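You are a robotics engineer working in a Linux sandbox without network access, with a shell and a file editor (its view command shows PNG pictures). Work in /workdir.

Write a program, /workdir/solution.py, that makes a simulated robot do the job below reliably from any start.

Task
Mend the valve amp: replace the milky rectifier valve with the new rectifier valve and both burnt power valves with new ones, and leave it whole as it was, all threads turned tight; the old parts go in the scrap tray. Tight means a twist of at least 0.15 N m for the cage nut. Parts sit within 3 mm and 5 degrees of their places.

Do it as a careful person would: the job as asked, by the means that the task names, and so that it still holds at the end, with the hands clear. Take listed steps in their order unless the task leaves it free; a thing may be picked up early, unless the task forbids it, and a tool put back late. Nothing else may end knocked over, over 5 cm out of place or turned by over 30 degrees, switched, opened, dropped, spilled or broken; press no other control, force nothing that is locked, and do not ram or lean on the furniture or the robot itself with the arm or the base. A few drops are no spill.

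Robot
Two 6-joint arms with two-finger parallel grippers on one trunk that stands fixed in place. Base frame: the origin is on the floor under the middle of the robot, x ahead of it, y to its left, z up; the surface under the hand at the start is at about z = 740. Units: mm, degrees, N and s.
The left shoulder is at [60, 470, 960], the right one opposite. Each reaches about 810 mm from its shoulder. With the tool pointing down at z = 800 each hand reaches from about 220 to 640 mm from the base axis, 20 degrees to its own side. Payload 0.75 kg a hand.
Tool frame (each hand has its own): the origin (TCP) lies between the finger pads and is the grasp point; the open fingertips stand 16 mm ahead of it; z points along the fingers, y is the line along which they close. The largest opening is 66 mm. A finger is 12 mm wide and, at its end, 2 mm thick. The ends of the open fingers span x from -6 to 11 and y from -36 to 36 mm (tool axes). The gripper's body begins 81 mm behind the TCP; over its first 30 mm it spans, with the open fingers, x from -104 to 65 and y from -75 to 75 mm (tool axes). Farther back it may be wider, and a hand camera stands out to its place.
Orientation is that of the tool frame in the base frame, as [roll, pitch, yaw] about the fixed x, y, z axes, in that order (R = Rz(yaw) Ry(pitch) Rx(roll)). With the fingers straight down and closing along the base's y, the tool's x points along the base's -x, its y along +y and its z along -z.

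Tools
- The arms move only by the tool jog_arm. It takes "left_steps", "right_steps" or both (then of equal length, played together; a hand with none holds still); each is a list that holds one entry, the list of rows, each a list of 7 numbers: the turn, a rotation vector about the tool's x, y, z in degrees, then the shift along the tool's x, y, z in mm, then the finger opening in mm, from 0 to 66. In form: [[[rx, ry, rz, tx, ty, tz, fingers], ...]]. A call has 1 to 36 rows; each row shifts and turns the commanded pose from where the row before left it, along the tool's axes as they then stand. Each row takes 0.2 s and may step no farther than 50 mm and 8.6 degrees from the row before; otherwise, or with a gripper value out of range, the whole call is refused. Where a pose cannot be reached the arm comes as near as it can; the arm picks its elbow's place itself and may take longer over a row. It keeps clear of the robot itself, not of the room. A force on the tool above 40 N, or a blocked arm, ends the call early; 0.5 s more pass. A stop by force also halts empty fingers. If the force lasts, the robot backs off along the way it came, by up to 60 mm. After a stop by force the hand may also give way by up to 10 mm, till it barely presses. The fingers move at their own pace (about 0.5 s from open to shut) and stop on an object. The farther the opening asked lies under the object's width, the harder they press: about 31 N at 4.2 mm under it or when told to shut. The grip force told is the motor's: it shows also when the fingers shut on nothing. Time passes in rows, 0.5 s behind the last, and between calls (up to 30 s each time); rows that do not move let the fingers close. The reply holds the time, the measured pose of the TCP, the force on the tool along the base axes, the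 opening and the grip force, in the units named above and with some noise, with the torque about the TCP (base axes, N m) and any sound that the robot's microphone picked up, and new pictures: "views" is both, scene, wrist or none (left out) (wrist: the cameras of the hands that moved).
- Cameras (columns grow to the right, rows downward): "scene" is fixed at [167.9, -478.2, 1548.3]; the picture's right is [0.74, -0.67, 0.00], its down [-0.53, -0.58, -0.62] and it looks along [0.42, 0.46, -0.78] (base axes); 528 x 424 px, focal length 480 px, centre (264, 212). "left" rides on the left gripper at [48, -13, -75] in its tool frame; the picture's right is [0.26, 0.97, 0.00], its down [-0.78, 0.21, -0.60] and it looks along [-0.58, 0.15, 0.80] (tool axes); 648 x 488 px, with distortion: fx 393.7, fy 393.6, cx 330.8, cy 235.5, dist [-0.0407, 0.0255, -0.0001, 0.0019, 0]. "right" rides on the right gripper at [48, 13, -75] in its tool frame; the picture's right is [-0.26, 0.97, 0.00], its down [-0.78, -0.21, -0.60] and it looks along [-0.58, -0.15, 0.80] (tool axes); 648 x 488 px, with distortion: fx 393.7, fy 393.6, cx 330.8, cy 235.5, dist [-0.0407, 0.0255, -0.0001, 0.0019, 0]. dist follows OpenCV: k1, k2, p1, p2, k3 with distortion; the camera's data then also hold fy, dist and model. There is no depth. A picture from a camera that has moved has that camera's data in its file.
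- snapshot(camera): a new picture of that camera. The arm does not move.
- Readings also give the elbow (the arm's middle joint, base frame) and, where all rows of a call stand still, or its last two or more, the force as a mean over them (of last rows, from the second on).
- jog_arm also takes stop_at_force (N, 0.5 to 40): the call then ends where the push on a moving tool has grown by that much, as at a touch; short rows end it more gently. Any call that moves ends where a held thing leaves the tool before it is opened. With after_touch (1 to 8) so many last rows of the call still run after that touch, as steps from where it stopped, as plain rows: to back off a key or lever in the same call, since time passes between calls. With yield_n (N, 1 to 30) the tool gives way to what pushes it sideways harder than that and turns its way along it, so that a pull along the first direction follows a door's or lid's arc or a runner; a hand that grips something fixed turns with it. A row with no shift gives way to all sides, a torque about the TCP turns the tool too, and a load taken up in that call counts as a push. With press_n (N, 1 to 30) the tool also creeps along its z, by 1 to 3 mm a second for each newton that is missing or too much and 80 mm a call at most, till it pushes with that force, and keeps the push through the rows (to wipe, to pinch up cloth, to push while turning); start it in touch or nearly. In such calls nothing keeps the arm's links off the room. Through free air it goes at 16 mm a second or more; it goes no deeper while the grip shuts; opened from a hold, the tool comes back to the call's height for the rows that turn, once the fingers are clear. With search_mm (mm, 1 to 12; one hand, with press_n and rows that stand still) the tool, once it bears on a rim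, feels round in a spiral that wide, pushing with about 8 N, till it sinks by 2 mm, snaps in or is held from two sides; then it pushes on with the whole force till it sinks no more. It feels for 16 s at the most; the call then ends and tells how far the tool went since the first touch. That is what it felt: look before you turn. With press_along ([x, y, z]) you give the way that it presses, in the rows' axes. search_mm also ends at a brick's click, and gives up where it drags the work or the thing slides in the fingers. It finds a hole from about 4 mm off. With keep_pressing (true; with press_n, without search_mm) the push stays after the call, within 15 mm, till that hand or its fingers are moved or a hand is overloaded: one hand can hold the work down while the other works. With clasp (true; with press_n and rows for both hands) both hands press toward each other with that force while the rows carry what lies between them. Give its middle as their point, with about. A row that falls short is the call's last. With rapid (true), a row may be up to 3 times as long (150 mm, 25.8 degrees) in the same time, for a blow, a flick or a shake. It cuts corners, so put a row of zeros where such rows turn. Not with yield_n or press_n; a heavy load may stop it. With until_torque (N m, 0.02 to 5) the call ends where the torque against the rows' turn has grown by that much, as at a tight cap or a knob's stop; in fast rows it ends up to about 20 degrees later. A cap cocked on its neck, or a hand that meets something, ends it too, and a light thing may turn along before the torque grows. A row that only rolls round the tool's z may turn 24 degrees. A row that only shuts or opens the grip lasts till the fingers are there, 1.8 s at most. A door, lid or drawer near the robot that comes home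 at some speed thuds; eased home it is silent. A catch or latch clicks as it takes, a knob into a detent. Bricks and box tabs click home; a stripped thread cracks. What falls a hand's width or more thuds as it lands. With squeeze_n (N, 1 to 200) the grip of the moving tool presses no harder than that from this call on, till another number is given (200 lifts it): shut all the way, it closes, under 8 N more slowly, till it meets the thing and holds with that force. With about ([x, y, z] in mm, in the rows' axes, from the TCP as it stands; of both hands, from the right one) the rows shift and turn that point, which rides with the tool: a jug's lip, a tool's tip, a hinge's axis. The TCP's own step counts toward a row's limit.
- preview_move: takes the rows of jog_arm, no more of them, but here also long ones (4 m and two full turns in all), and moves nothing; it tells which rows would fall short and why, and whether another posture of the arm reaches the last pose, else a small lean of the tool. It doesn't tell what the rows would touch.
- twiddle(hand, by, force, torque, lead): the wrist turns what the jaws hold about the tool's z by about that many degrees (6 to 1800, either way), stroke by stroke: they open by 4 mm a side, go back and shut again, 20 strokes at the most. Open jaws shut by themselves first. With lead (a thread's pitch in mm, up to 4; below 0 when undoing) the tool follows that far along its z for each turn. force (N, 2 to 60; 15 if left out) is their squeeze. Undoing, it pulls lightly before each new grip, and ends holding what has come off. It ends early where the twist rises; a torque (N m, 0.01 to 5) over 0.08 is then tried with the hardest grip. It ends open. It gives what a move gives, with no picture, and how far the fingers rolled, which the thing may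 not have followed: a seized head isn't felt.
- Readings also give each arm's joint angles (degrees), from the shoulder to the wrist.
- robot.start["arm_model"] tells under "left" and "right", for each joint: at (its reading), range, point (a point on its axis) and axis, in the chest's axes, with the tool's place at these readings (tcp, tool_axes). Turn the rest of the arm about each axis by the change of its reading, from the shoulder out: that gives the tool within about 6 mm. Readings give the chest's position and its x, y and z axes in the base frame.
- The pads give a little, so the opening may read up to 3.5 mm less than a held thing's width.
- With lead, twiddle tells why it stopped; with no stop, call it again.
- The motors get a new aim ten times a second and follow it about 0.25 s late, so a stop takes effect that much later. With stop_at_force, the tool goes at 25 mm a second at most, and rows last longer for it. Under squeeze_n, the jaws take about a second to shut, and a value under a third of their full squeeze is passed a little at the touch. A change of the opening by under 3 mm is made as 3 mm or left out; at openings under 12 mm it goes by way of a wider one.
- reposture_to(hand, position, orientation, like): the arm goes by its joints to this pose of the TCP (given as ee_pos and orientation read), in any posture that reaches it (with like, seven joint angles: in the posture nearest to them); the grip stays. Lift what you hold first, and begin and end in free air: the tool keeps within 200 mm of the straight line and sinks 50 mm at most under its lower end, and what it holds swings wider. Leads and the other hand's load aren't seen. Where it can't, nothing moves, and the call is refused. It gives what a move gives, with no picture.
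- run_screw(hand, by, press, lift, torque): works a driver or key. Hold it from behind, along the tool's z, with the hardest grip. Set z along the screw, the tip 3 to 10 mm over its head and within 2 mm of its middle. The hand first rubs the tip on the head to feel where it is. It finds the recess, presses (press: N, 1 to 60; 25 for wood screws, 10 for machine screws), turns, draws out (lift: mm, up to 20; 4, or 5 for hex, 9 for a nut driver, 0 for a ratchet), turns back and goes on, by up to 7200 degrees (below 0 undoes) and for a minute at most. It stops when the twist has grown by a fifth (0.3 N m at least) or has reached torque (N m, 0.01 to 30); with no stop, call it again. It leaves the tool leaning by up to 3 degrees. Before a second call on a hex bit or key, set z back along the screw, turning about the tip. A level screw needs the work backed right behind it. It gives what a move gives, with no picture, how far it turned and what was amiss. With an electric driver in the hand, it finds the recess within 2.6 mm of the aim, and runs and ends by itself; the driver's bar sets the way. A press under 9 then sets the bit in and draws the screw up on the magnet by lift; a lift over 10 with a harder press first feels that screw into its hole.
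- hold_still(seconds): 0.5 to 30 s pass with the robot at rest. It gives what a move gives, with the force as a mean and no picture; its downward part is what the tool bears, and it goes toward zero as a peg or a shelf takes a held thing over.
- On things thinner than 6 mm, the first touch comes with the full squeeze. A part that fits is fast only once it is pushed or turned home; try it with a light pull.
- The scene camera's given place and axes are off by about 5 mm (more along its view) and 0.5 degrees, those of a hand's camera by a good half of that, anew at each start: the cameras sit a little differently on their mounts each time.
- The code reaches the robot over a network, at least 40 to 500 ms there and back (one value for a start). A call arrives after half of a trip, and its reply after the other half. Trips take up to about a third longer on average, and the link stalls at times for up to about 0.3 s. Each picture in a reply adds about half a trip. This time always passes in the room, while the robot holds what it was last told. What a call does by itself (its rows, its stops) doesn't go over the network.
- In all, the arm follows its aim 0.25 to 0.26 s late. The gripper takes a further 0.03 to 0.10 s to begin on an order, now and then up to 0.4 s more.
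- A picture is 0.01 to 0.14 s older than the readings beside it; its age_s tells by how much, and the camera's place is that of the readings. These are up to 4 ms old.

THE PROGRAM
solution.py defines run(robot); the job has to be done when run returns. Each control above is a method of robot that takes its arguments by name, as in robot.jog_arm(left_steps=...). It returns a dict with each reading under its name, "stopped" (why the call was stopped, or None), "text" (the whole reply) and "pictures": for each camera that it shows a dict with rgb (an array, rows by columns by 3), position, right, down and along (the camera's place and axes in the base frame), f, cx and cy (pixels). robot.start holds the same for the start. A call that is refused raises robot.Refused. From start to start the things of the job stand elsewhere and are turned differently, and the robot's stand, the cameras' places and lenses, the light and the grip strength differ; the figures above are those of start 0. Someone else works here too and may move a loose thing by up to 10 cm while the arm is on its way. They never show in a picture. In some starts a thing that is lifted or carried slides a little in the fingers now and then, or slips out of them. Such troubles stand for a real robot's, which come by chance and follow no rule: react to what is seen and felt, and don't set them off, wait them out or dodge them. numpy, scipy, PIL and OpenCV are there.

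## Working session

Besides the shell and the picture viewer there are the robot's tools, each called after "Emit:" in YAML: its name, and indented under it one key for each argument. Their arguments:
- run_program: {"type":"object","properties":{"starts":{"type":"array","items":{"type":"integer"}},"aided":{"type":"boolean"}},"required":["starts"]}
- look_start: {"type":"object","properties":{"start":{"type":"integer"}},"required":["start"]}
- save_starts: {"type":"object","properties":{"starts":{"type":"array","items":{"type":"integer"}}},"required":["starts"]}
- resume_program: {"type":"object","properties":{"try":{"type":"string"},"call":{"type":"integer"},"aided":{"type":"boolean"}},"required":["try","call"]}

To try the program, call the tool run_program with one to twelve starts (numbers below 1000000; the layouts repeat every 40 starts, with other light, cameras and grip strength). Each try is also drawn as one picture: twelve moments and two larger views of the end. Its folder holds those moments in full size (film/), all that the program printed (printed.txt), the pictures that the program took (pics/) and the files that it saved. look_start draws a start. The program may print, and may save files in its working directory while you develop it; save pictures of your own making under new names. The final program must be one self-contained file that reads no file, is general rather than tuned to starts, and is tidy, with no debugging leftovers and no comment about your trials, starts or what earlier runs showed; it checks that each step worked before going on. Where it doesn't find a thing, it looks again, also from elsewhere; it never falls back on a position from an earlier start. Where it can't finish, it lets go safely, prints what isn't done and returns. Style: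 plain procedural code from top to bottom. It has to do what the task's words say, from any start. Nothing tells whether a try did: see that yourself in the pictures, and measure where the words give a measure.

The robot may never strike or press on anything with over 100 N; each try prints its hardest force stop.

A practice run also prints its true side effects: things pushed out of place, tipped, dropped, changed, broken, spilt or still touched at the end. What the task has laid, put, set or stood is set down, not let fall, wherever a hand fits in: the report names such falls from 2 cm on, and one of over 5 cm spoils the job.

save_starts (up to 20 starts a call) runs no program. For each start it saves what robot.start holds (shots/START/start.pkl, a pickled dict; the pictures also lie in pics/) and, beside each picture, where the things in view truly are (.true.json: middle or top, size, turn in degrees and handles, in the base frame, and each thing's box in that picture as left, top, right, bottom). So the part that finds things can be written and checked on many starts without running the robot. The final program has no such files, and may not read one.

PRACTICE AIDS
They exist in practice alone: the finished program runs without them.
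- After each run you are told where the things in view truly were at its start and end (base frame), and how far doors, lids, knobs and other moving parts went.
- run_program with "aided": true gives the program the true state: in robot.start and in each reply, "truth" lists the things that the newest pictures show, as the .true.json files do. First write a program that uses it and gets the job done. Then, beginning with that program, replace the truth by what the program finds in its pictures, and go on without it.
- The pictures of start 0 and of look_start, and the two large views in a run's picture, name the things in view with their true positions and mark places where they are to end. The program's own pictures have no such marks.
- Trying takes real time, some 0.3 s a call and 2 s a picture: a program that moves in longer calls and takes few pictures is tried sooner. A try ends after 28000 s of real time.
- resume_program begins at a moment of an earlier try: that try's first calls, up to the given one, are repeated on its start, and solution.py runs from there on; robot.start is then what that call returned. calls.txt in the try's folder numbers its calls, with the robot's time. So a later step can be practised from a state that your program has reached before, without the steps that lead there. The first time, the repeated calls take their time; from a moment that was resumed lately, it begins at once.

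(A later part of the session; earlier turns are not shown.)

View /workdir/v/m.png

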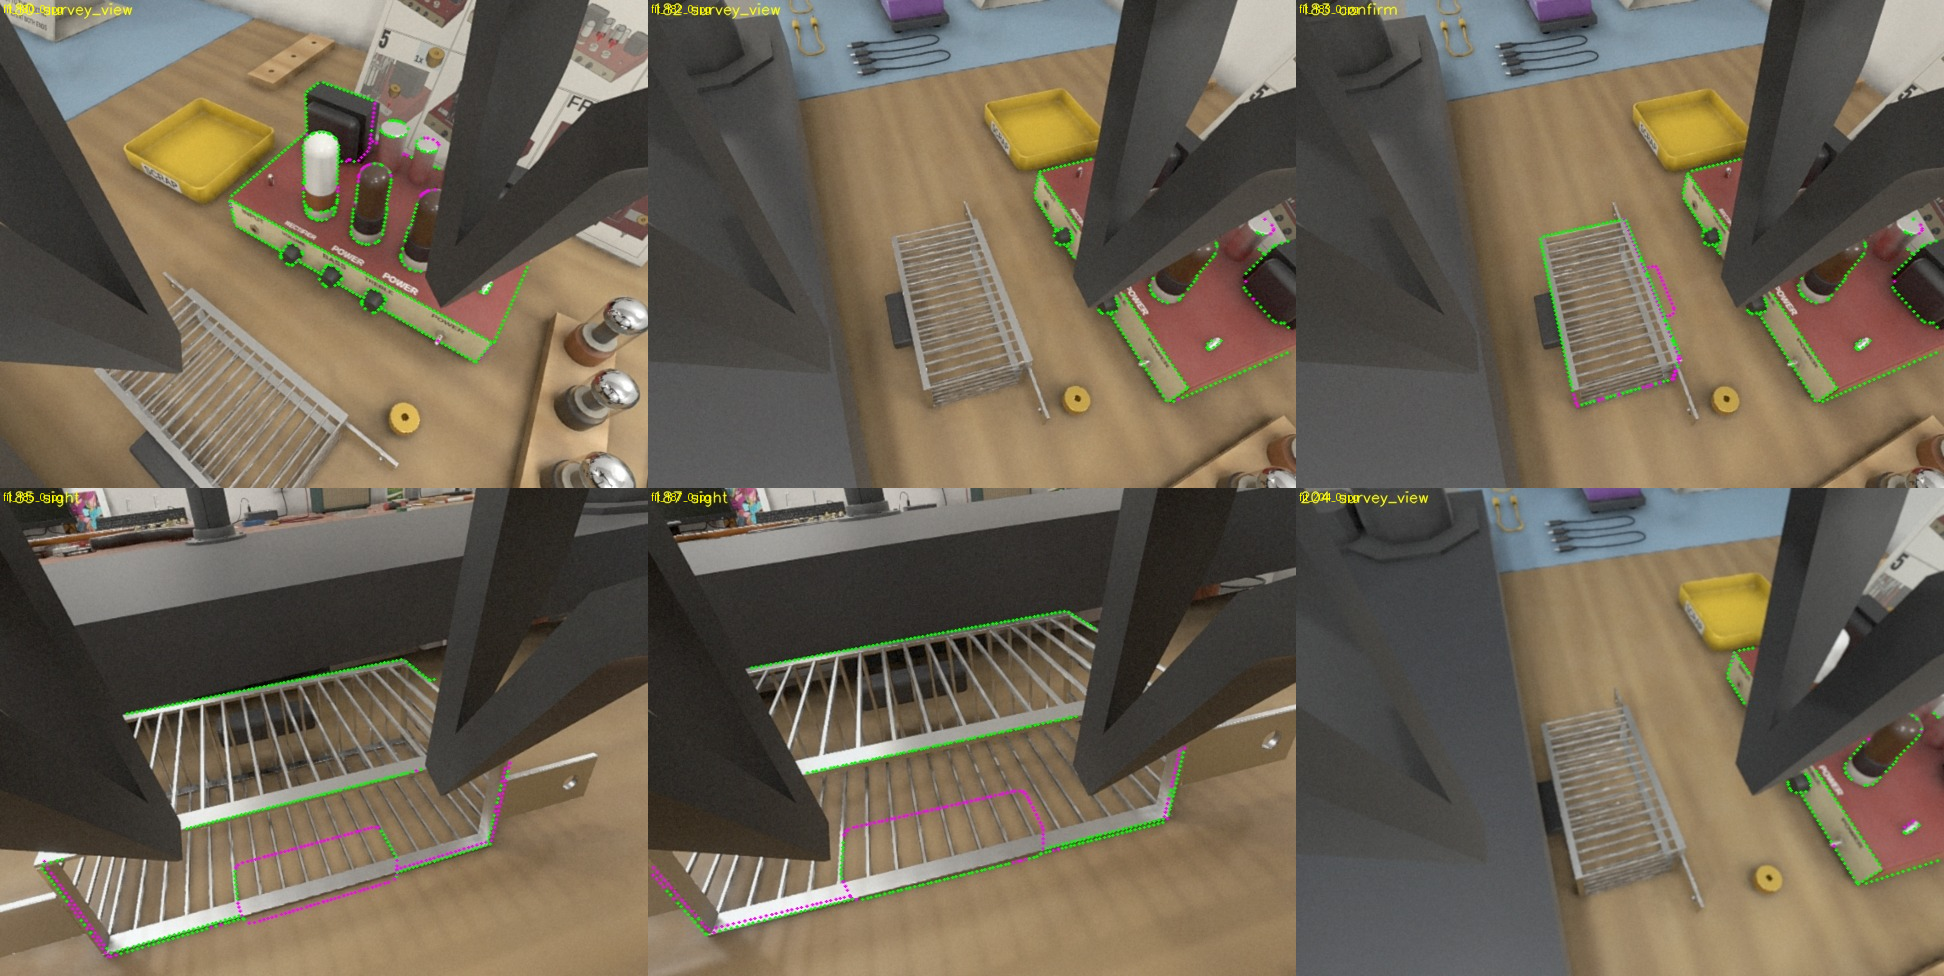

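```bash
cd /workdir; cat src/c_vision.py; sed -n 1,103p src/a_geom.py
```

```text
# ---------------------------------------------------------------- fitting shapes to pictures

ON_TABLE = (5, 5, 0, 0, 0, 3)                 # doubts about a pose, along and about its axes
FALLEN = (4, 4, 4, 5, 5, 5)
IN_HAND = (1.5, 0.6, 1.5, 0.7, 2.5, 0.7)
IN_PLACE = (0.5, 0.5, 0.5, 0.2, 0.2, 0.1)


def body(pose, parts=(), parent=None, spread=(0,) * 6, **more):
    """Something whose pose can be fitted; with a parent, the pose is relative to that body. `spread` is
    the doubt about it along and about its own axes or, if it is held, those of the hand."""
    return dict(pose=pose.copy(), parts=parts, parent=parent, spread=np.array(spread, float), held=False,
                step=np.zeros(6), doubt=np.zeros((6, 6)), match=0.0, seen=0, **more)


def own_pose(thing):
    step = shifted(np.eye(4), thing["step"])
    return step @ thing["pose"] if thing["held"] else thing["pose"] @ step


def world_pose(thing):
    pose = own_pose(thing)
    return pose if thing["parent"] is None else world_pose(thing["parent"]) @ pose


def camera_pose(picture):
    u, _, v = np.linalg.svd(np.column_stack([picture["right"], picture["down"], picture["along"]]))
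    pose = place(*picture["position"])
    pose[:3, :3] = u @ v
    return pose


def project(picture, points):
    """Pixels of points given in the camera's axes."""
    depth = np.maximum(points[..., 2], 1.0)
    x, y = np.clip(points[..., 0] / depth, -3, 3), np.clip(points[..., 1] / depth, -3, 3)
    k1, k2, p1, p2, _ = picture.get("dist", np.zeros(5))
    r2 = x * x + y * y
    k = 1 + k1 * r2 + k2 * r2 * r2
    u = x * k + 2 * p1 * x * y + p2 * (r2 + 2 * x * x)
    v = y * k + p1 * (r2 + 2 * y * y) + 2 * p2 * x * y
    return np.stack([picture["f"] * u + picture["cx"] - 0.5,
                     picture.get("fy", picture["f"]) * v + picture["cy"] - 0.5], -1)


def shades(picture):
    """Per pixel: lightness, redness and yellowness, then the plain colours."""
    if "shades" not in picture:
        colour = cv2.GaussianBlur(picture["rgb"].astype(np.float32), (0, 0), 0.7)
        r, g, b = np.moveaxis(colour, 2, 0)
        total = r + g + b + 40
        picture["shades"] = np.dstack([np.log(total), (r - 2 * g + b) / total, (g - b) / total]), colour
    return picture["shades"]


def hidden(shape, eye, points, margin):
    """Which of the points a convex part, grown by the margin, hides from the eye."""
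    planes = shape["planes"]
    start = planes[:, :3] @ eye + planes[:, 3] - margin
    slope = (points - eye) @ planes[:, :3].T
    cross = -start / np.where(np.abs(slope) < 1e-9, 1e-9, slope)
    enter = np.where(slope < -1e-9, cross, 0).max(1)
    leave = np.where(slope < -1e-9, 1, cross).min(1)
    return enter < np.minimum(leave, 1)


def outline(shape, look, parts, eye, spacing):
    """Points on a part's outline as seen from the eye, `spacing` radians apart, each with the way inward and
    its look. In front of another part of the same look, it has no outline."""
    facing = [planes[:, :3] @ eye + planes[:, 3] > 0 for planes in (shape["one"], shape["two"])]
    a, b = shape["points"][shape["ends"][facing[0] != facing[1]].T]
    pieces = np.ceil(norm(b - a, axis=1) / 0.5).astype(int)
    edge = np.repeat(np.arange(len(a)), pieces)
    share = (np.arange(len(edge)) - np.repeat(np.cumsum(pieces) - pieces, pieces) + 0.5) / pieces[edge]
    points = a[edge] + share[:, None] * (b - a)[edge]
    inward = np.cross(points - eye, (b - a)[edge])
    angle = norm(inward, axis=1) / pieces[edge] / norm(points - eye, axis=1) ** 2
    inward *= (np.sign(inward @ (shape["points"].mean(0) - eye)) / (norm(inward, axis=1) + 1e-9))[:, None]
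    pick = np.diff(np.floor(np.cumsum(angle) / spacing + 0.5), prepend=0) > 0
    points, inward = points[pick], inward[pick]
    for other in parts:
        if look == other["looks"][0] != ANY and other is not shape:
            pick = ~hidden(other, eye, 2 * (points - 0.5 * inward) - eye, 0)
            points, inward = points[pick], inward[pick]
    return points, inward, np.tile(np.float32(look), (len(points), 1))


def shows(shape, eye):
    """Whether a part is well away from the eye and, if it is flat, isn't seen edge-on."""
    offset = eye - shape["points"].mean(0)
    return norm(offset) > shape["nearest"] and (np.abs(offset[np.ptp(shape["points"], axis=0) < 0.3]) > 0.08 * norm(offset)).all()


def usable(picture, pixels, border=0):
    """Which of these pixels lie in the picture, off its border and off what was masked in it."""
    height, width = picture["rgb"].shape[:2]
    u, v = np.moveaxis(np.rint(pixels).astype(int), -1, 0)
    inside = (u >= border) & (u < width - border) & (v >= border) & (v < height - border)
    return inside & (picture["mask"][v * inside, u * inside] == 0) if "mask" in picture else inside


def mask(picture, camera, things):
    """Masks the known things in a picture, all but their plain parts."""
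    picture["mask"] = np.zeros(picture["rgb"].shape[:2], np.uint8)
    for thing in things:
        for shape in thing["parts"]:
            ahead = carry(inv(world_pose(camera)) @ world_pose(thing), shape["points"])
            if shape["opaque"] and not shape["plain"] and ahead[:, 2].min() > 15:
                cv2.fillConvexPoly(picture["mask"], cv2.convexHull(np.int32(project(picture, ahead))), 1)
    picture["mask"] = cv2.dilate(picture["mask"], np.ones((9, 9)))


def outlines(picture, camera, things, spacing=5.0):
    """For each thing, the points of its outline that the picture should show."""
    poses = [inv(world_pose(camera)) @ world_pose(thing) for thing in things]
    eyes = [inv(pose)[:3, 3] for pose in poses]
    found = []
    for thing, pose, eye in zip(things, poses, eyes):
        looks = [shape["looks"][int(lean(world_pose(thing)) > 45)] for shape in thing["parts"]]
        rims = [outline(shape, look, thing["parts"], eye, spacing / picture["f"])
                for shape, look in zip(thing["parts"], looks) if look and shows(shape, eye)]
        if not rims:
            continue
        points, inward, looks = (np.concatenate(column) for column in zip(*rims))
        ahead = carry(pose, points)
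        pixels = project(picture, ahead)
        keep = np.flatnonzero((ahead[:, 2] > 15) & usable(picture, pixels, 5))
        for other, other_pose, other_eye in zip(things, poses, eyes):
            there = carry(inv(other_pose), ahead)
            for shape in other["parts"]:
                if shape["opaque"] and len(keep):
                    keep = keep[~hidden(shape, other_eye, there[keep], -0.3 if other is thing else 0.5)]
        if len(keep):
            normals = project(picture, carry(pose, points[keep] + 0.1 * inward[keep])) - pixels[keep]
            found.append(dict(picture=picture, camera=camera, thing=thing, points=points[keep], looks=looks[keep],
                              normals=normals / (norm(normals, axis=1)[:, None] + 1e-12)))
    return found


def rim_pixels(rim):
    return project(rim["picture"], carry(inv(world_pose(rim["camera"])) @ world_pose(rim["thing"]), rim["points"]))


def contrast(looks, slopes):
    """How strongly a change of shades, going inward, fits a look: about 1 for a faint edge."""
    signed = np.einsum("...k,...k", looks, slopes)
    return np.where(looks.any(-1), signed, norm(slopes * (1, 2, 2), axis=-1)) / 0.05


def find_edges(rim, reach):
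    """Looks across the outline for the edge that fits best; notes where it lies and how clear it is."""
    pixels, normals = rim_pixels(rim), rim["normals"]
    steps = np.arange(-reach - 3, reach + 4)
    line = pixels[:, None] + steps[:, None] * normals[:, None]
    along = normals[:, None, ::-1] * (1, -1)
    slopes = []
    for image in shades(rim["picture"]):
        profile = sum(cv2.remap(image, (line + k * along).astype(np.float32), None, cv2.INTER_LINEAR,
                                borderMode=cv2.BORDER_REPLICATE) for k in (-1.2, 0, 1.2)) / 3
        slopes.append((profile[:, 2:] - profile[:, :-2]) / 2)
    steps = steps[1:-1]
    strength = contrast(rim["looks"][:, None], slopes[0])
    peak = (strength >= np.roll(strength, 1, 1)) & (strength >= np.roll(strength, -1, 1)) & (np.abs(steps) <= reach)
    merit = np.sqrt(np.clip(strength, 0, 6)) * peak * np.exp(-(steps / reach) ** 2)
    rows, best = np.arange(len(pixels)), merit.argmax(1).clip(2, len(steps) - 3)
    clear = (strength * peak)[rows, best]
    sharp = norm(slopes[1], axis=2)
    best += np.stack([sharp[rows, best + k] for k in (-1, 0, 1)]).argmax(0) - 1
    before, here, after = (sharp[rows, best + k] for k in (-1, 0, 1))
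    offset = steps[best] + np.clip((before - after) / np.minimum(2 * (before - 2 * here + after), -1e-6), -0.6, 0.6)
    rim["edges"] = pixels + offset[:, None] * normals
    rim["clear"] = np.clip(clear * 2 - 1, 0, 1)


def misfit(rim):
    return ((rim_pixels(rim) - rim["edges"]) * rim["normals"]).sum(1)


def moving_parts(views):
    """The (body, axis) pairs that a fit may change."""
    bodies = {}
    for _, camera, things in views:
        for thing in (camera, *things):
            while thing is not None:
                bodies[id(thing)], thing = thing, thing["parent"]
    return [(thing, axis) for thing in bodies.values() for axis in np.flatnonzero(thing["spread"])]


def slopes_of(measure, free):
    """A measure, and its change per unit of doubt in each free axis."""
    value, columns = measure(), []
    for thing, axis in free:
        thing["step"][axis] += 0.01
        columns.append((measure() - value) * thing["spread"][axis] / 0.01)
        thing["step"][axis] -= 0.01
    return value, np.stack(columns, -1)


def refine(views, reaches=(10, 6, 4, 3, 2), spacing=5.0):
    """Moves the bodies of the (picture, camera, things) views till their outlines lie on edges.
    Each thing is told which share of its outline matches; the number of matching points is returned."""
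    free = moving_parts(views)
    rims = []
    for reach in reaches:
        rims = [rim for view in views for rim in outlines(*view, spacing)]
        if not rims:
            break
        for rim in rims:
            find_edges(rim, reach)
        clear = np.concatenate([rim["clear"] for rim in rims])
        if free:
            error, slopes = slopes_of(lambda: np.concatenate([misfit(rim) for rim in rims]), free)
            known = np.array([thing["step"][axis] / thing["spread"][axis] for thing, axis in free])
            change = np.zeros(len(free))
            for scale in reach * np.array([0.6, 0.4, 0.3, 0.25, 0.25]):
                weights = clear / (1 + ((error + slopes @ change) / scale) ** 2) ** 2 / (1 + scale) ** 2
                doubt = inv(slopes.T * weights @ slopes + np.eye(len(free)))
                change = -doubt @ (slopes.T @ (weights * error) + known)
            for (thing, axis), amount, row in zip(free, change, doubt):
                thing["step"][axis] += amount * thing["spread"][axis]
                own, axes = [other is thing for other, _ in free], thing["spread"] > 0
                thing["doubt"][axis, axes] = row[own] * thing["spread"][axis] * thing["spread"][axes]
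    total = 0.0
    for thing in {id(thing): thing for view in views for thing in view[2]}.values():
        hits = [rim["clear"] * (np.abs(misfit(rim)) < 1.2) for rim in rims if rim["thing"] is thing]
        hits = np.concatenate(hits) if hits else np.zeros(0)
        thing["seen"], thing["match"] = len(hits), hits.sum() / max(len(hits), 1)
        total += hits.sum()
    return total


def share_matched(things, caution=6):
    """The share of their outlines that matches; a short outline counts for less."""
    return sum(thing["match"] * thing["seen"] for thing in things) / (sum(thing["seen"] for thing in things) + caution)


def gradients(picture, blur):
    key = "gradients", blur
    if key not in picture:
        image = cv2.GaussianBlur(shades(picture)[0], (0, 0), blur)
        picture[key] = np.stack(np.gradient(image, axis=(1, 0)), 2) * blur
    return picture[key]


def agreement(rim, blur, pixels):
    """For each set of pixels for an outline, how well it lies on fitting edges of the blurred picture."""
    picture, normals, looks = rim["picture"], np.float32(rim["normals"]), rim["looks"]
    inside = usable(picture, pixels)
    u, v = np.moveaxis(np.rint(pixels).astype(int), -1, 0) * inside
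    change = gradients(picture, blur)[v, u]
    across = change[..., 0, :] * normals[..., :1] + change[..., 1, :] * normals[..., 1:]
    along = change[..., 0, :] * normals[..., 1:] - change[..., 1, :] * normals[..., :1]
    strength = contrast(looks, across) - 0.5 * np.abs(contrast(looks, along))
    return (inside * np.tanh(np.maximum(strength, 0) / 2)).sum(-1)


def search(views, tries=5):
    """Like refine, but from farther off: scatters guesses over the bodies' doubt and refines the best."""
    free = moving_parts(views)
    rims = [rim for view in views for rim in outlines(*view, 11.0)]
    if not rims:
        return refine(views)
    motions = [slopes_of(lambda: rim_pixels(rim), free) for rim in rims]
    dice = np.random.default_rng(0)
    start = np.array([thing["step"][axis] / thing["spread"][axis] for thing, axis in free])
    guesses = dice.normal(size=(5000, len(free))) - start
    for blur, kept, jitter in ((6, 150, 0.3), (6, 100, 0.15), (3, 60, 0.08), (3, 40, 0)):
        merit = -0.5 * ((guesses + start) ** 2).sum(1)
        for rim, (pixels, slopes) in zip(rims, motions):
            merit += np.concatenate([agreement(rim, blur, pixels + np.einsum("ijk,gk->gij", slopes, some))
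                                     for some in np.array_split(guesses, 10)])
        guesses = guesses[np.argsort(-merit)[:kept]]
        if jitter:
            nearby = guesses + jitter * dice.normal(size=(15, *guesses.shape))
            guesses = np.concatenate([guesses, nearby.reshape(-1, len(free))])
    slopes = np.concatenate([slopes.reshape(-1, len(free)) for _, slopes in motions])
    chosen = [np.zeros(len(free))]
    for guess in guesses:
        if len(chosen) <= tries and all(np.abs(slopes @ (guess - other)).mean() > 3 for other in chosen):
            chosen.append(guess)
    results = []
    for guess in chosen:
        for (thing, axis), amount in zip(free, guess + start):
            thing["step"][axis] = amount * thing["spread"][axis]
        merit = refine(views, (10, 5, 3), 8.0)
        steps = np.array([thing["step"][axis] / thing["spread"][axis] for thing, axis in free])
        results.append((merit - 0.5 * steps @ steps, steps))
    for (thing, axis), amount in zip(free, max(results, key=lambda result: result[0])[1]):
        thing["step"][axis] = amount * thing["spread"][axis]
    return refine(views, (4, 3, 2))


def floor_map(things):
    """The height of the table and of all that stands on it, for squares of 2 mm around the robot."""
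    floor = np.full((1000, 1000), TABLE, np.float32)
    solids = [carry(world_pose(thing), shape["points"]) for thing in things for shape in thing["parts"] if shape["solid"]]
    for points in sorted(solids, key=lambda points: points[:, 2].max()):
        cv2.fillConvexPoly(floor, cv2.convexHull(np.int32(points[:, :2] / 2 + 500)), points[:, 2].max())
    return floor


def resting(floor, thing, stance, spots):
    """Where a thing in this stance rests at these spots: on the level that bears the half of it."""
    ends = np.concatenate([shape["points"][shape["ends"]] for shape in thing["parts"] if shape["solid"]])
    points = carry(stance, np.concatenate([ends[:, 0] + share * (ends[:, 1] - ends[:, 0]) for share in (0, 0.33, 0.67)]))
    under = np.unique(np.rint(points[:, :2] / 8), axis=0) * 8
    x, y = np.int32((spots[:, None, :2] + under) / 2 + 500).clip(0, 999).T
    return np.column_stack([spots[:, :2], np.sort(floor[y, x], axis=0)[len(under) // 2] - points[:, 2].min()])


def edge_maps(picture, look, width):
    """For each of 16 directions: how clearly an edge of this look, however faint, crosses a window around each pixel."""
    key = "edges", tuple(look), width
    if key not in picture:
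        right, down = np.moveaxis(gradients(picture, 1.0), 2, 0)
        maps = picture[key] = np.zeros((16, *right.shape[:2]), np.int8)
        for way, angle in enumerate(np.arange(16, dtype=np.float32) * np.pi / 8):
            across = contrast(look, right * np.cos(angle) + down * np.sin(angle))
            along = contrast(look, right * np.sin(angle) - down * np.cos(angle))
            clear = np.tanh(np.maximum(across - 1.5 * np.abs(along) - 0.1, 0) / 0.5) * (picture.get("mask", 0) == 0)
            maps[way] = cv2.blur(cv2.dilate(np.uint8(100 * clear), np.ones((width, width))), (3, 3))
        maps -= np.int8(0.7 * maps.mean(0) + 10)
    return picture[key]


def likeness(views, things, shifts, width):
    """For each of these shifts, how well the outline of these things lies on the views' edges, on the whole."""
    merits, count = np.zeros(len(shifts)), 25
    for picture, camera, _ in views:
        for rim in outlines(dict(f=picture["f"], cx=1250, cy=1250, rgb=np.empty((2500, 2500, 0))), camera, things, width):
            points = carry(world_pose(rim["thing"]), rim["points"]) + shifts[:, None]
            pixels = project(picture, np.float32(carry(inv(world_pose(camera)), points)))
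            inside = usable(picture, pixels)
            u, v = np.moveaxis(np.rint(pixels).astype(int), -1, 0) * inside
            ways = np.rint(np.arctan2(*rim["normals"].T[::-1]) * 8 / np.pi).astype(int) % 16
            count += len(ways)
            for look in np.unique(rim["looks"], axis=0):
                own = (rim["looks"] == look).all(1)
                merits += (edge_maps(picture, look, width)[ways[own], v[:, own], u[:, own]] * inside[:, own]).sum(1, float)
    return merits / count


def doubt_about(thing):
    """The doubt about a loose thing: less if it stands upright on the table."""
    return ON_TABLE if abs(thing["pose"][2, 3] - TABLE) + lean(thing["pose"]) < 0.1 else FALLEN


def hunt(views, thing, stances, centre, reach, pitch, floor=None, guesses=()):
    """Tries a thing in these stances at all places within reach of a centre, at its height or else on a floor.
    The likeliest poses and the guessed ones are fitted in full, and the best of those is kept."""
    side = np.arange(-reach, reach + 1, pitch)
    offsets = np.stack([*np.meshgrid(side, side), np.zeros((len(side), len(side)))], -1).reshape(-1, 3)
    spots, tiles = centre + offsets, np.rint(offsets / max(reach + 1, 60)) @ (1, 10, 0)
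    places = np.array([spots if floor is None else resting(floor, thing, stance, spots) for stance in stances])
    bodies = views[0][2] + [camera for _, camera, _ in views]
    group = [other for other in bodies if thing is other or thing is other["parent"]]
    merits = np.zeros(places.shape[:2])
    for tile in np.unique(tiles):
        for row, stance, near in zip(merits, stances, places[:, tiles == tile]):
            thing["pose"], thing["step"] = place(*near.mean(0)) @ stance, np.zeros(6)
            row[tiles == tile] = likeness(views, group, near - near.mean(0), pitch // 2 * 2 + 3)
    poses, results = list(guesses), []
    for _ in range(6):
        k, n = np.unravel_index(merits.argmax(), merits.shape)
        alike = [norm(rotvec(inv(stances[k]) @ stance)) < 25 for stance in stances]
        merits[np.ix_(alike, norm(spots - spots[n], axis=1) < 4 * pitch)] = -np.inf
        poses.append(place(*places[k, n]) @ stances[k])
    for pose in poses:
        thing["pose"] = pose
        thing["spread"] = np.array(doubt_about(thing), float)
        for other in bodies:
            other["step"] = np.zeros(6)
        search(views, 3)
        results.append((share_matched(group, 25), [dict(other) for other in bodies]))
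    for other, state in zip(bodies, max(results, key=lambda result: result[0])[1]):
        other.update(state)
    refine(views, (3, 2))
import cv2
import numpy as np
from scipy.spatial import ConvexHull
from scipy.spatial.transform import Rotation

# ---------------------------------------------------------------- poses (4 x 4, mm and degrees)

inv = np.linalg.inv
norm = np.linalg.norm


def place(x=0.0, y=0.0, z=0.0):
    pose = np.eye(4)
    pose[:3, 3] = x, y, z
    return pose


def turn(x=0.0, y=0.0, z=0.0):
    """The pose of a rotation vector."""
    pose = np.eye(4)
    pose[:3, :3] = cv2.Rodrigues(np.radians([x, y, z], dtype=float))[0]
    return pose


def rotvec(matrix):
    return Rotation.from_matrix(matrix[:3, :3]).as_rotvec(degrees=True)


def shifted(pose, step):
    """The pose shifted and turned by six numbers in its own axes."""
    return pose @ place(*step[:3]) @ turn(*step[3:])


def carry(pose, points):
    return np.asarray(points, float) @ pose[:3, :3].T + pose[:3, 3]


def heading(pose):
    """The turn about the vertical, told by the y axis, which stays level in things that lie on their side."""
    return np.degrees(np.arctan2(-pose[0, 1], pose[1, 1]))


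def lean(pose):
    return np.degrees(np.arccos(np.clip(pose[2, 2], -1, 1)))


def upright(x, y, z, yaw=0.0):
    return place(x, y, z) @ turn(z=yaw)


def up(pose, height):
    return place(z=height) @ pose


def gap_between(one, two):
    """The second pose in the axes of the first: shift and rotation vector."""
    relative = inv(one) @ two
    return np.concatenate([relative[:3, 3], rotvec(relative)])


def hand_pose(x, y, z, way=0.0, tilt=0.0):
    """Fingers down, then tilted so that they point toward the compass direction `way`."""
    return upright(x, y, z, way) @ turn(y=180 - tilt)


# ---------------------------------------------------------------- shapes: things are sets of convex parts

def part(points, look=None, fallen=None, opaque=True, solid=True, plain=False, nearest=20.0):
    """A convex part. `look` tells how it differs from its surroundings in (light, red, yellow), and `fallen` tells
    that where it differs for a thing that isn't upright. (0, 0, 0) accepts any contrast; an empty look has no outline.
    A plain part is a background against which other things stand out. From under `nearest` mm, a part isn't looked for."""
    points = np.asarray(points, float)
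    hull = ConvexHull(points)
    planes = hull.equations
    one, corner = np.divmod(np.arange(hull.neighbors.size), 3)
    two = hull.neighbors.ravel()
    crease = (one < two) & (norm(planes[one] - planes[two], axis=1) > 1e-6)
    one, two, corner = one[crease], two[crease], corner[crease]
    ends = np.stack([hull.simplices[one, (corner + 1) % 3], hull.simplices[one, (corner + 2) % 3]], 1)
    return dict(points=points, ends=ends, one=planes[one], two=planes[two], planes=np.unique(planes.round(6), axis=0),
                looks=(look, look if fallen is None else fallen), opaque=opaque, solid=solid, plain=plain, nearest=nearest)


def box(xs, ys, zs, rounding=0.0):
    """The corner points of a box, which may have rounded edges."""
    signs = np.array([(i, j, k) for i in (-1, 1) for j in (-1, 1) for k in (-1, 1)])
    spans = np.array([xs, ys, zs], float)
    middle, half = spans.mean(1), np.ptp(spans, axis=1) / 2
    if not rounding:
        return middle + signs * half
    ways = np.array([(i, j, k) for i in (0, 1) for j in (0, 1) for k in (0, 1)][1:], float)
    ways /= norm(ways, axis=1)[:, None]
    return (middle + signs[:, None] * (half - rounding + rounding * ways)).reshape(-1, 3)


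def turned(profile, x=0.0, y=0.0, sides=32):
    """The points of an upright round body, from its (height, radius) pairs."""
    angles = np.arange(sides) * 2 * np.pi / sides
    return np.array([(x + r * np.cos(a), y + r * np.sin(a), z) for z, r in profile for a in angles])


def dome(top, radius, height):
    return [(top - height + height * np.sin(a), radius * np.cos(a)) for a in np.radians([0, 18, 36, 54, 72, 85])]
```

```bash
cd /workdir; ls runs/069_start6/ | grep -v -E "^(fit|hunt)" ; ls runs/069_start6/pics | grep -E "^(17|18|19|29)" | grep png | tr '\n' ' '; echo; ls runs/069_start4/ | grep -E "hunt_(5)" | tr '\n' ' '; ls runs/069_start2/ | grep -E "hunt_" | tr '\n' ' '; cat /tmp/wedge.py; cat dev/hook.py | head -120
```

```text
calls.txt
ck_k0.pkl
ck_s0.pkl
ck_s1.pkl
ck_s2.pkl
ck_t120.pkl
ck_t172.pkl
ck_t193.pkl
ck_t206.pkl
ck_t219.pkl
ck_t232.pkl
ck_t246.pkl
ck_t259.pkl
ck_t273.pkl
ck_t284.pkl
film
film.png
obs.pkl
pics
plays.pkl
printed.txt
solution.py
trace.txt
182_right.png 185_right.png 193_right.png 195_right.png 197_right.png 291_right.png 293_right.png 297_scene.png 
hunt_500_0.jpg hunt_500_1.jpg hunt_500_2.jpg hunt_502_0.jpg hunt_502_1.jpg hunt_502_2.jpg hunt_504_0.jpg hunt_504_1.jpg hunt_507_0.jpg hunt_507_1.jpg hunt_507_2.jpg hunt_509_0.jpg hunt_509_1.jpg hunt_509_2.jpg hunt_511_0.jpg hunt_511_1.jpg hunt_511_2.jpg hunt_513_0.jpg hunt_513_1.jpg hunt_513_2.jpg hunt_515_0.jpg hunt_515_1.jpg hunt_515_2.jpg hunt_517_0.jpg hunt_517_1.jpg hunt_520_0.jpg hunt_520_1.jpg hunt_520_2.jpg hunt_522_0.jpg hunt_522_1.jpg hunt_529_0.jpg hunt_531_0.jpg hunt_531_1.jpg hunt_537_0.jpg hunt_539_0.jpg hunt_539_1.jpg hunt_022_0.jpg hunt_024_0.jpg hunt_024_1.jpg hunt_028_0.jpg hunt_030_0.jpg hunt_030_1.jpg hunt_130_0.jpg hunt_132_0.jpg hunt_132_1.jpg hunt_182_0.jpg hunt_184_0.jpg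 hunt_184_1.jpg hunt_195_0.jpg hunt_197_0.jpg hunt_197_1.jpg hunt_199_0.jpg hunt_199_1.jpg hunt_202_0.jpg hunt_202_1.jpg hunt_202_2.jpg hunt_204_0.jpg hunt_204_1.jpg hunt_210_0.jpg hunt_212_0.jpg hunt_212_1.jpg hunt_218_0.jpg hunt_220_0.jpg hunt_220_1.jpg hunt_226_0.jpg hunt_228_0.jpg hunt_228_1.jpg hunt_234_0.jpg hunt_236_0.jpg hunt_236_1.jpg hunt_242_0.jpg hunt_244_0.jpg hunt_244_1.jpg hunt_250_0.jpg hunt_252_0.jpg hunt_252_1.jpg hunt_258_0.jpg hunt_260_0.jpg hunt_260_1.jpg import sys,glob,time; sys.path.insert(0,'/workdir/dev')
import hook, main as m; from main import *
import builtins; print=builtins.print
def tell(c): return c and (c[0]['name'],c[1],round(heading(c[2])),round(180-lean(c[2])))
for run,ck in ('067_start5','t506'),('067_start38','t128'),('067_start13','k0'),('067_start8','t456'),('067_start33','t408'):
    cell=hook.restore(run,ck); nut=cell['nut']
    if nut['pose'][2,3]==TABLE and run in('067_start5','067_start38'):
        c={'067_start5':place(545.8,-137.3,804.7)@turn(z=-70)@turn(y=89),'067_start38':place(516.8,-152.1,809.7)@turn(z=24)@turn(y=125)}[run]
        nut['pose']=c@place(z=-9)
    t=time.time(); print(run,hook.told(nut),tell(way_to_grip(cell,nut)),f'{time.time()-t:.1f}s',end=' ')
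    cell['cage'].update(parent=None,pose=upright(271,-50,TABLE))
    if run!='067_start8': print('cage off:',tell(way_to_grip(cell,nut)))
    else: print()
"""dev harness: logs calls, saves overlays of all fits, checkpoints"""
import sys, pickle, time, os, glob, cv2, numpy as np
import main as m, viz
np.set_printoptions(precision=1,suppress=True,linewidth=220)
S=dict(calls=0,looks=0,robot=None,t=0,views=None,obs=[],base=0)
_tr=open('trace.txt','a')
def tr(*a): print(f"[{S['calls']} {S['t']:.0f}s]",*a,file=_tr,flush=True)
def say(*a): print(f"[{S['calls']}]",*a); tr(*a)
class Robot:
    def __init__(s,r): s._r=r; s.start=r.start; s.Refused=r.Refused; S['robot']=s
    def __reduce__(s): return (get_robot,())
    def __getattr__(s,n):
        f=getattr(s._r,n)
        def call(**k):
            r=f(**k); S['calls']+=1; S['t']=r.get('t',S['t']); S['reply']=r
            if r.get('truth'): S['truth']=r['truth']
            if n!='snapshot':
                h=k.get('hand') or ('left' if 'left_steps' in k else 'right')
                rows=k.get(h+'_steps',[[]])[0]
                extra={a:b for a,b in r.items() if not a.startswith(('left_','right_','chest','left joints','right joints')) and a not in('stopped','text','t','pictures','truth')}
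                tr(S.get('why') if n=='jog_arm' else n,h[0],len(rows),{a:b for a,b in k.items() if 'steps' not in a and a not in ('views','hand')} or '',np.array(r[h+'_ee_pos']),'F',np.array(r.get(h+'_mean force',r[h+'_wrist_force'])),'Tz',r[h+'_wrist_torque'][2],'gap',r[h+'_finger_gap'],r['stopped'] or '',extra or '')
            return r
        return call
def get_robot(): return S['robot']
_refine=m.refine
def refine(views,*a,**k):
    S['views']=views; return _refine(views,*a,**k)
m.refine=refine
def name_of(cell,t):
    for k,v in cell.items():
        if v is t and k!='lost': return k
        if isinstance(v,list) and k!='things':
            for i,w in enumerate(v):
                if w is t: return f'{k}{i}'
    return '?'
def save_views(tag):
    key=(S['calls'],tuple(np.round(m.world_pose(t)[:3,3],2).tobytes() for t in S['views'][0][2]))
    if key==S.get('saved'): return
    S['saved']=key
    for i,v in enumerate(S['views']):
        cv2.imwrite(f"fit_{S['calls']:03d}_{i}.jpg",viz.draw(v,text=f"{S['calls']} {tag}"),[1,92])
_fix=m.fix
def fix(*a,**k):
    if sys._getframe(1).f_code.co_name=='find_amp': save_views('find_amp')
    if S.get('pending'): save_views(S['pending']); S['pending']=None
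    return _fix(*a,**k)
m.fix=fix
_look=m.look
def look(cell,arms,loose=(),*a,**k):
    t=time.time(); before=[m.where(x) for x in arms]; lb=[x['pose'] for x,_ in loose]
    caller=sys._getframe(1).f_code.co_name
    S['pending']=caller; S['raw']=''
    ok=_look(cell,arms,loose,*a,**k)
    tr('LOOK',caller,'ok' if ok else 'FAILED',f"amp {cell['amp']['match']:.2f}/{cell['amp']['seen']}",*[f"{x['name'][0]}{m.gap_between(b,m.where(x))}" for x,b in zip(arms,before)],
       *[f"{name_of(cell,x)} {x['match']:.2f}/{x['seen']} d{m.gap_between(b,x['pose'])}" for (x,_),b in zip(loose,lb)],f'{time.time()-t:.1f}s')
    S['pending']=None
    if caller=='tighten_nut': truth('cage nut')
    if not ok: print(f"[{S['calls']}] look failed in",caller)
    S['obs'].append(dict(call=S['calls'],caller=caller,ok=ok,amp=cell['amp']['pose'],seen=cell['amp']['seen']*cell['amp']['match'],
        arms={x['name']:dict(joints=x['joints'],pose=m.where(x),gap=x['gap'],mount=x['camera']['pose'],doubt=x['hand']['doubt'].copy()) for x in arms},
        hands={n:(m.where(cell[n]),cell[n]['gap']) for n in('left','right')},
        things={name_of(cell,x):m.world_pose(x) for x in S['views'][0][2]}))
    pickle.dump(S['obs'],open('obs.pkl','wb'))
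    return ok
m.look=look
def checkpoint(cell,name):
    for a in 'left','right': cell[a].pop('picture',None)
    pickle.dump(({k:v for k,v in cell.items() if k!='stop'},S['calls']),open(f'ck_{name}.pkl','wb')); tr('checkpoint',name)
def restore(run,name):
    old,S['calls']=pickle.load(open(f'/workdir/runs/{run}/ck_{name}.pkl','rb'))
    L,R=old['left'],old['right']
    cell=dict(left=L,right=R,lost=None,things=[L['hand'],R['hand'],m.body(np.eye(4),m.stand_shape())])
    amp=old['amp']; amp['parts']=m.amp_shape(); m.list_things(cell,amp)
    for a in L,R: a['hand']['parts']=m.hand_shape(a['gap'])
    pairs=[(old[k],cell[k]) for k in('tray','holder','cage','nut')]+list(zip(old['new'],cell['new']))+[p for p in zip(old['old'],cell['old']) if 'seat' in p[0]]
    conv=lambda t: next((n for o,n in pairs if o is t),t)
    for o,n in pairs: n.update(pose=o['pose'],parent=conv(o['parent']),held=o['held'],well_held=o.get('well_held',True))
    for a in L,R: a['load']=conv(a['load'])
    cell['lost']=conv(old.get('lost'))
    return cell
def go_on(robot,cell,first,last=99,recover=False):
    if recover:
        try: m.recover(cell)
        except m.Trouble as e: say('Trouble in first recover',e)
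    for text,*step in m.STEPS[first:last]:
        if not m.attempt(robot,cell,*step): say('Not done',text); return False
    return True
def rel(cell,pose): return m.gap_between(cell['amp']['pose'],pose)
def snap(robot,cam): return robot.snapshot(camera=cam)
def truth(*words):
    for t in S.get('truth',[]):
        if any(w in t['name'] for w in words): tr('  truth',t['name'],t.get('centre',t.get('top')),t.get('yaw'),t.get('tilt'))

_play=m.play
S['plays']=[]
def play(arm,steps,*a,**k):
    S['why']=stack()
    res=_play(arm,steps,*a,**k)
    S['plays'].append(dict(call=S['calls'],name=arm['name'],aim=m.backward(arm,arm['aim']),steps=steps[-3:],joints=arm['joints'],force=arm['force'],lag=arm['lag'].copy(),warp=arm['warp'].copy(),caller=S['why']))
    pickle.dump(S['plays'],open('plays.pkl','wb'))
    return res
def stack():
    f=sys._getframe(2); n=[]
    while f and f.f_code.co_filename.endswith('main.py'): n.append(f.f_code.co_name); f=f.f_back
    return '<'.join([x for x in n if x!='follow'][:2])
m.play=play

_cal=m.calibrate_camera
def calibrate_camera(arm):
    ok=_cal(arm); tr('CAL',arm['name'],ok,m.gap_between(arm['told_mount'],arm['camera']['pose']),[round(v[2][0]['match'],2) for v in S['views']]); return ok
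m.calibrate_camera=calibrate_camera
_home=m.check_home
def check_home(cell,arms,thing,home,spread):
    _home(cell,arms,thing,home,spread); tr('HOME',name_of(cell,thing),m.gap_between(home,thing['pose']))
m.check_home=check_home
def told(t):
    P=m.world_pose(t); return f"{m.carry(P,m.middle_of(t))} {m.heading(P):.0f}/{m.lean(P):.0f}"
_hunt=m.hunt
def hunt(views,thing,*a,**k):
    t=time.time(); _hunt(views,thing,*a,**k)
```

```bash
cd /workdir; cat src/d_arm.py
```

```text
# ---------------------------------------------------------------- the arms: geometry, true poses, moves

UPPER_ARM, FOREARM, WRIST = np.hypot(300, 60), 300.0, 200.0
LIMITS = np.array([[-170, -100, 22, -170, 8, -170], [170, 68, 170, 170, 120, 170]])
FRICTION = np.array([0.15, 1.1, 0.3, 0.05, 0.15, 0.1])       # degrees by which a joint trails its aim
STIFFNESS = np.array([2.75, 4.5, 6.3, 1.0, 2.6, 1.0])        # N m for each degree
WARP_DOUBT = np.array([3.5] * 6 + [12, 12, 4] + [1.2] * 3 + [0.3] * 3)
PADS = (3.5, 0, 8)                                           # the point of the tool at which things are gripped


class Trouble(Exception):
    """A step didn't work."""


def forward(arm, joints):
    """The tool's pose as it is read at these six joint angles."""
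    waist, shoulder, elbow, twist, pitch, roll = joints
    return (upright(60, 470 * arm["side"], 960, waist) @ turn(y=shoulder) @ place(60, 0, 300) @ turn(y=elbow)
            @ upright(0, 0, FOREARM, twist) @ turn(y=pitch) @ upright(0, 0, WRIST, roll))


def backward(arm, pose):
    """The joint angles at which the tool reads this pose."""
    x, y, z = pose[:3, 3] - WRIST * pose[:3, 2] - (60, 470 * arm["side"], 960)
    span = min(norm((x, y, z)), UPPER_ARM + FOREARM - 1e-6)
    waist, slope = np.degrees([np.arctan2(y, x), np.arctan2(np.hypot(x, y), z)])
    upper, lower = (np.degrees(np.arccos((a * a + span * span - b * b) / (2 * a * span)))
                    for a, b in ((UPPER_ARM, FOREARM), (FOREARM, UPPER_ARM)))
    shoulder = slope - upper - np.degrees(np.arctan2(60, 300))
    wrist = inv(turn(z=waist) @ turn(y=slope + lower)) @ pose
    return np.array([waist, shoulder, slope + lower - shoulder,
                     *Rotation.from_matrix(wrist[:3, :3]).as_euler("ZYZ", degrees=True)])


def true_pose(arm, joints, warp=None):
    """Where the tool truly is. The warp holds six joint offsets, a shift of the arm and a local rest."""
    warp = arm["warp"] if warp is None else warp
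    return shifted(place(*warp[6:9]) @ forward(arm, joints + warp[:6]), warp[9:])


def joints_for(arm, pose):
    warp = arm["warp"]
    return backward(arm, place(*-warp[6:9]) @ pose @ inv(shifted(np.eye(4), warp[9:]))) - warp[:6]


def ease(arm, *poses):
    """How many degrees the joints stay from their limits at these poses, or mm the hand from where the robot bars it."""
    joints = np.array([joints_for(arm, pose) for pose in poses])
    corners = np.concatenate([shape["points"] for shape in arm["hand"]["parts"]])
    x, _, z = np.concatenate([carry(forward(arm, aim_for(arm, each)), corners) for each in joints]).T
    return min((joints - LIMITS[0]).min(), (LIMITS[1] - joints).min(), np.maximum(x - STAND[0], z - STAND[1]).min() - 15)


def slopes_by(function, values):
    here = function(values)
    return np.array([gap_between(here, function(values + 0.01 * axis)) / 0.01 for axis in np.eye(len(values))]).T


def new_arm(robot, name):
    arm = dict(robot=robot, name=name, side=1 if name == "left" else -1, grip=66.0, gap=None, load=None, heard="",
               hand=body(np.eye(4)), warp=np.zeros(15), doubt=np.diag(WARP_DOUBT ** 2), learned=None,
               lag=np.stack([np.zeros(6), FRICTION], 1), lag_doubt=np.zeros((6, 2, 2)))
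    arm["lag_doubt"][:, 0, 0], arm["lag_doubt"][:, 1, 1] = 0.3, (0.3 * FRICTION) ** 2
    note(arm, robot.start)
    arm["aim"] = forward(arm, arm["joints"])
    arm["told_mount"] = inv(arm["aim"]) @ camera_pose(robot.start["pictures"][name])
    arm["camera"] = body(arm["told_mount"], parent=arm["hand"])
    return arm


def set_joints(arm, read_pose):
    arm["joints"] = backward(arm, read_pose)
    arm["hand"]["pose"], arm["hand"]["step"] = true_pose(arm, arm["joints"]), np.zeros(6)


def note(arm, reply):
    """Takes the arm's readings from a reply."""
    name = arm["name"]
    pose = place(*reply[name + "_ee_pos"])
    pose[:3, :3] = Rotation.from_euler("xyz", reply[name + "_orientation"], degrees=True).as_matrix()
    set_joints(arm, pose)
    if arm["gap"] != reply[name + "_finger_gap"]:
        arm["gap"] = reply[name + "_finger_gap"]
        arm["hand"]["parts"] = hand_shape(arm["gap"])
    arm["force"] = np.array(reply.get(name + "_mean force", reply[name + "_wrist_force"]))
    arm["heard"] += str(reply.get("heard", ""))


def pause(arm):
    note(arm, arm["robot"].hold_still(seconds=0.5))


def where(arm):
    return world_pose(arm["hand"])


def aim_anew(arm):
    """Takes the arm to be aimed at where it is, when its aim isn't known any more."""
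    arm["aim"] = forward(arm, arm["joints"])
    arm["lag_doubt"][:, 0, 0] += 0.3


def play(arm, steps, rest=2, **options):
    """Plays (aimed joint angles, finger opening) steps. Tells whether they ended at a torque that was asked for."""
    rows, aim = [], arm["aim"]
    for joints, grip in steps:
        goal = forward(arm, joints)
        step = gap_between(aim, goal)
        most = 23.0 if norm(step[:5]) < 1e-6 else 8.4
        for left in range(int(max(norm(step[:3]) / 48, norm(step[3:]) / most)) + 1, 0, -1):
            step = gap_between(aim, goal) / left
            aim = shifted(aim, step)
            rows.append(([*step[3:], *step[:3], grip], aim))
    rows += [([0, 0, 0, 0, 0, 0, rows[-1][0][6]], aim)] * rest
    for first in range(0, len(rows), 36):
        chunk = rows[first:first + 36]
        order = {arm["name"] + "_steps": [[[float(value) for value in row] for row, _ in chunk]]}
        reply = arm["robot"].jog_arm(**order, views="none", **options)
        note(arm, reply)
        arm["aim"], arm["grip"] = chunk[-1][1], chunk[-1][0][6]
        if reply["stopped"] or "out of reach" in reply["text"]:
            aim_anew(arm)
            if "torque grew" in str(reply["stopped"]):
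                return True
            raise Trouble(f"the {arm['name']} arm was stopped: {reply['stopped'] or 'out of reach'}")
    if arm["load"] is not None and arm["gap"] < 5:
        raise Trouble(f"the {arm['load']['name']} slipped out")
    return False


def aim_for(arm, joints, way=0.0):
    """What to aim at for the soft joints to end at these angles, each coming the given way."""
    return joints + arm["lag"][:, 0] + arm["lag"][:, 1] * way


def learn_lag(arm, aim, way, moved):
    """Updates each joint's sag and friction from how far it trails its aim after a free move."""
    for joint in np.flatnonzero(way):
        doubt, slope = arm["lag_doubt"][joint], np.array([1, way[joint]])
        doubt[0, 0] += 0.004 + 0.003 * min(abs(moved[joint]), 30)
        gain = doubt @ slope / (slope @ doubt @ slope + 0.03)
        arm["lag"][joint] += gain * np.clip(aim[joint] - arm["joints"][joint] - slope @ arm["lag"][joint], -3, 3)
        doubt -= np.outer(gain, slope @ doubt)


def straight(arm, start, poses, pace):
    """The joint angles that take the true tool in straight lines through the poses, `pace` mm apart."""
    path = []
    for goal in poses:
        shift, spin = goal[:3, 3] - start[:3, 3], rotvec(inv(start) @ goal)
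        count = int(max(norm(shift) / pace, norm(spin) / min(pace, 7.0))) + 1
        path += [joints_for(arm, place(*share * shift) @ start @ turn(*share * spin))
                 for share in np.arange(1, count + 1) / count]
        start = goal
    return path


def lead(arm, path):
    """The steps that lead the joints along a path, ahead of their friction, and the way each goes at last."""
    steps, before, way = [], arm["joints"], np.zeros(6)
    for joints in path:
        if (joints < LIMITS[0]).any() or (joints > LIMITS[1]).any():
            raise Trouble(f"the {arm['name']} arm can't reach its place")
        moves = np.abs(joints - before) > 0.04
        way, before = np.where(moves, np.sign(joints - before), way), np.where(moves, joints, before)
        steps.append((aim_for(arm, joints, way), arm["grip"]))
    return steps, way


def follow(arm, path):
    """Follows a path, and leaves the joints resting in the middle of their friction. Tells whether the hand is free."""
    (steps, way), before = lead(arm, path), arm["joints"]
    play(arm, steps + steps[-1:] * 3 + [(aim_for(arm, path[-1]), arm["grip"])], rest=1)
    free = arm["force"][2] < 5.5 and norm(arm["force"]) < 14
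    if norm(gap_between(true_pose(arm, path[-1]), where(arm))[:3]) > 25:
        if free:
            aim_anew(arm)
            arm["lag"][:, 0] = 0
        raise Trouble(f"the {arm['name']} arm didn't get to its place")
    if free:
        learn_lag(arm, steps[-1][0], way, arm["joints"] - before)
    return free


def miss_of(arm, pose, point=PADS):
    """How far a point of the tool is off its place at this pose, in base axes."""
    return carry(where(arm), point) - carry(pose, point)


def move(arm, *poses, pace=20.0, within=np.inf, point=PADS):
    """Moves in straight lines, and corrects till a point of the tool is within so much of its goal
    (twice that in height) or the hand touches something."""
    for _ in range(6):
        free, poses = follow(arm, straight(arm, where(arm), poses, pace)), poses[-1:]
        askew = norm(gap_between(poses[0], where(arm))[3:])
        if not free or max(norm(miss_of(arm, poses[0], point) * (1, 1, 0.5)), askew) < within:
            break


def set_grip(arm, opening):
    aim = aim_for(arm, arm["joints"])
    play(arm, [(aim, arm["grip"]), (aim, opening)])


def draw_in(arm):
    """Takes the hand a little toward the middle of its range, since no path can begin out of its reach."""
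    inward = (420, 400 * arm["side"], 1050) - where(arm)[:3, 3]
    play(arm, [(joints_for(arm, place(*25 * inward / norm(inward)) @ where(arm)), arm["grip"])])


def push(arm, poses, force, point=PADS):
    """Leads the tool along poses at which something holds it back, so that it bears on that with an upward force."""
    path = [joints_for(arm, pose) for pose in poses]
    slopes = slopes_by(lambda joints: true_pose(arm, joints) @ place(*point), path[0])[:3]
    give = np.degrees(slopes.T @ poses[0][2, :3] * force) / 1000 / STIFFNESS
    aims = [aim_for(arm, joints + give, np.clip((joints + give - before) / 0.2, -1, 1))
            for before, joints in zip([arm["joints"]] + path, path)]
    ramp = list(np.linspace(backward(arm, arm["aim"]), aims[0], 5)[1:])
    play(arm, [(aim, arm["grip"]) for aim in ramp + aims[1:]], rest=3)


def pull(arm, height, most):
    """Draws straight up, harder and harder. Tells whether the hand rose by this height under `most` newtons."""
    start, force, rise = where(arm), 3.0, 0.0
    while -arm["force"][2] < most and force < 2 * most + 10:
        force += 3
        push(arm, [up(start, rise)], force)
        risen = where(arm)[2, 3] - start[2, 3]
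        if risen > height:
            return True
        force, rise = force - min(max(risen - rise, 0), 3), max(risen, rise)
    return False


def lower(arm, pose, most=15.0):
    """Lowers the hand toward and past the pose at which it should touch down, till it does."""
    for depth in np.arange(0, most + 1, 3.0):
        goal = up(pose, -depth)
        play(arm, lead(arm, straight(arm, where(arm), [goal], 5.0))[0], rest=3)
        if where(arm)[2, 3] > goal[2, 3] + 2 and arm["force"][2] > 2.5:
            return
    raise Trouble(f"the {arm['name']} hand found nothing to set its load on")


def surface(parts):
    """Points spread over convex parts."""
    points = []
    for shape in parts:
        corners = shape["points"][::len(shape["points"]) // 17 * 2 + 1]
        one, two = np.triu_indices(len(corners), 1)
        points += [corners] + [corners[one] + share * (corners[two] - corners[one]) for share in (0.2, 0.4, 0.6, 0.8)]
    return np.concatenate(points)


def clearance(cell, arm, poses, gap=None, but=()):
    """For each pose, how far the hand and its load, or else the empty hand with this opening, would stay from
    the table and all else that is known, up to 30 mm."""
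    load = arm["load"] if gap is None else None
    points = surface(hand_shape(arm["gap"] if gap is None else gap))
    if load is not None:
        points = np.concatenate([points, carry(load["pose"], surface(load["parts"]))])
    points = np.stack([carry(pose, points) for pose in poses])
    distances = np.minimum(points[..., 2] - TABLE, 30.0)
    for thing in cell["things"]:
        if not among(thing, (arm["hand"], load, *but)):
            there = carry(inv(world_pose(thing)), points)
            for shape in filter(lambda shape: shape["solid"], thing["parts"]):
                near = ((there > shape["points"].min(0) - 30) & (there < shape["points"].max(0) + 30)).all(-1)
                planes = shape["planes"]
                distances[near] = np.minimum(distances[near], (there[near] @ planes[:, :3].T + planes[:, 3]).max(1))
    return distances.min(1)


def among(thing, things):
    return any(thing is other for other in things)


def travel(cell, arm, goal):
    """Goes to a pose by the lowest way that is clear: up, over, and down. A hand that has to turn goes over by its joints."""
    start, best = where(arm), (-np.inf, None)
    room = min(18.0, *clearance(cell, arm, [start, goal]) - 2)
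    top, rises = max(start[2, 3], goal[2, 3]), (0, 30, 60, 100, 150, 210)
    heights = [(top + one, top + two) for one in rises for two in rises]
    for one, two in [(start[2, 3], goal[2, 3])] + sorted(heights, key=lambda pair: (max(pair), -min(pair))):
        ends = up(start, one - start[2, 3]), up(goal, two - goal[2, 3])
        one, two = (joints_for(arm, pose).clip(*LIMITS) for pose in ends)
        over = list(np.linspace(one, two, int(np.abs((two - one) * (1.5, 1.5, 1.2, 1, 1, 1)).max() / 6) + 2))
        if norm(gap_between(*ends)[3:]) < 10 and np.abs(two - one)[3] < 45:
            over = straight(arm, ends[0], ends[1:], 30)
        path = np.clip(straight(arm, start, ends[:1], 30) + over + straight(arm, ends[1], [goal], 30), *LIMITS)
        checks = [true_pose(arm, joints) for a, b in zip(path, path[1:]) for joints in (a, (a + b) / 2)]
        best = max(best, (clearance(cell, arm, checks).min(), path), key=lambda way: way[0])
        if best[0] > room:
            break
    if best[0] < min(room, 8.0):
        raise Trouble(f"the {arm['name']} arm finds no clear way")
    follow(arm, best[1])
```

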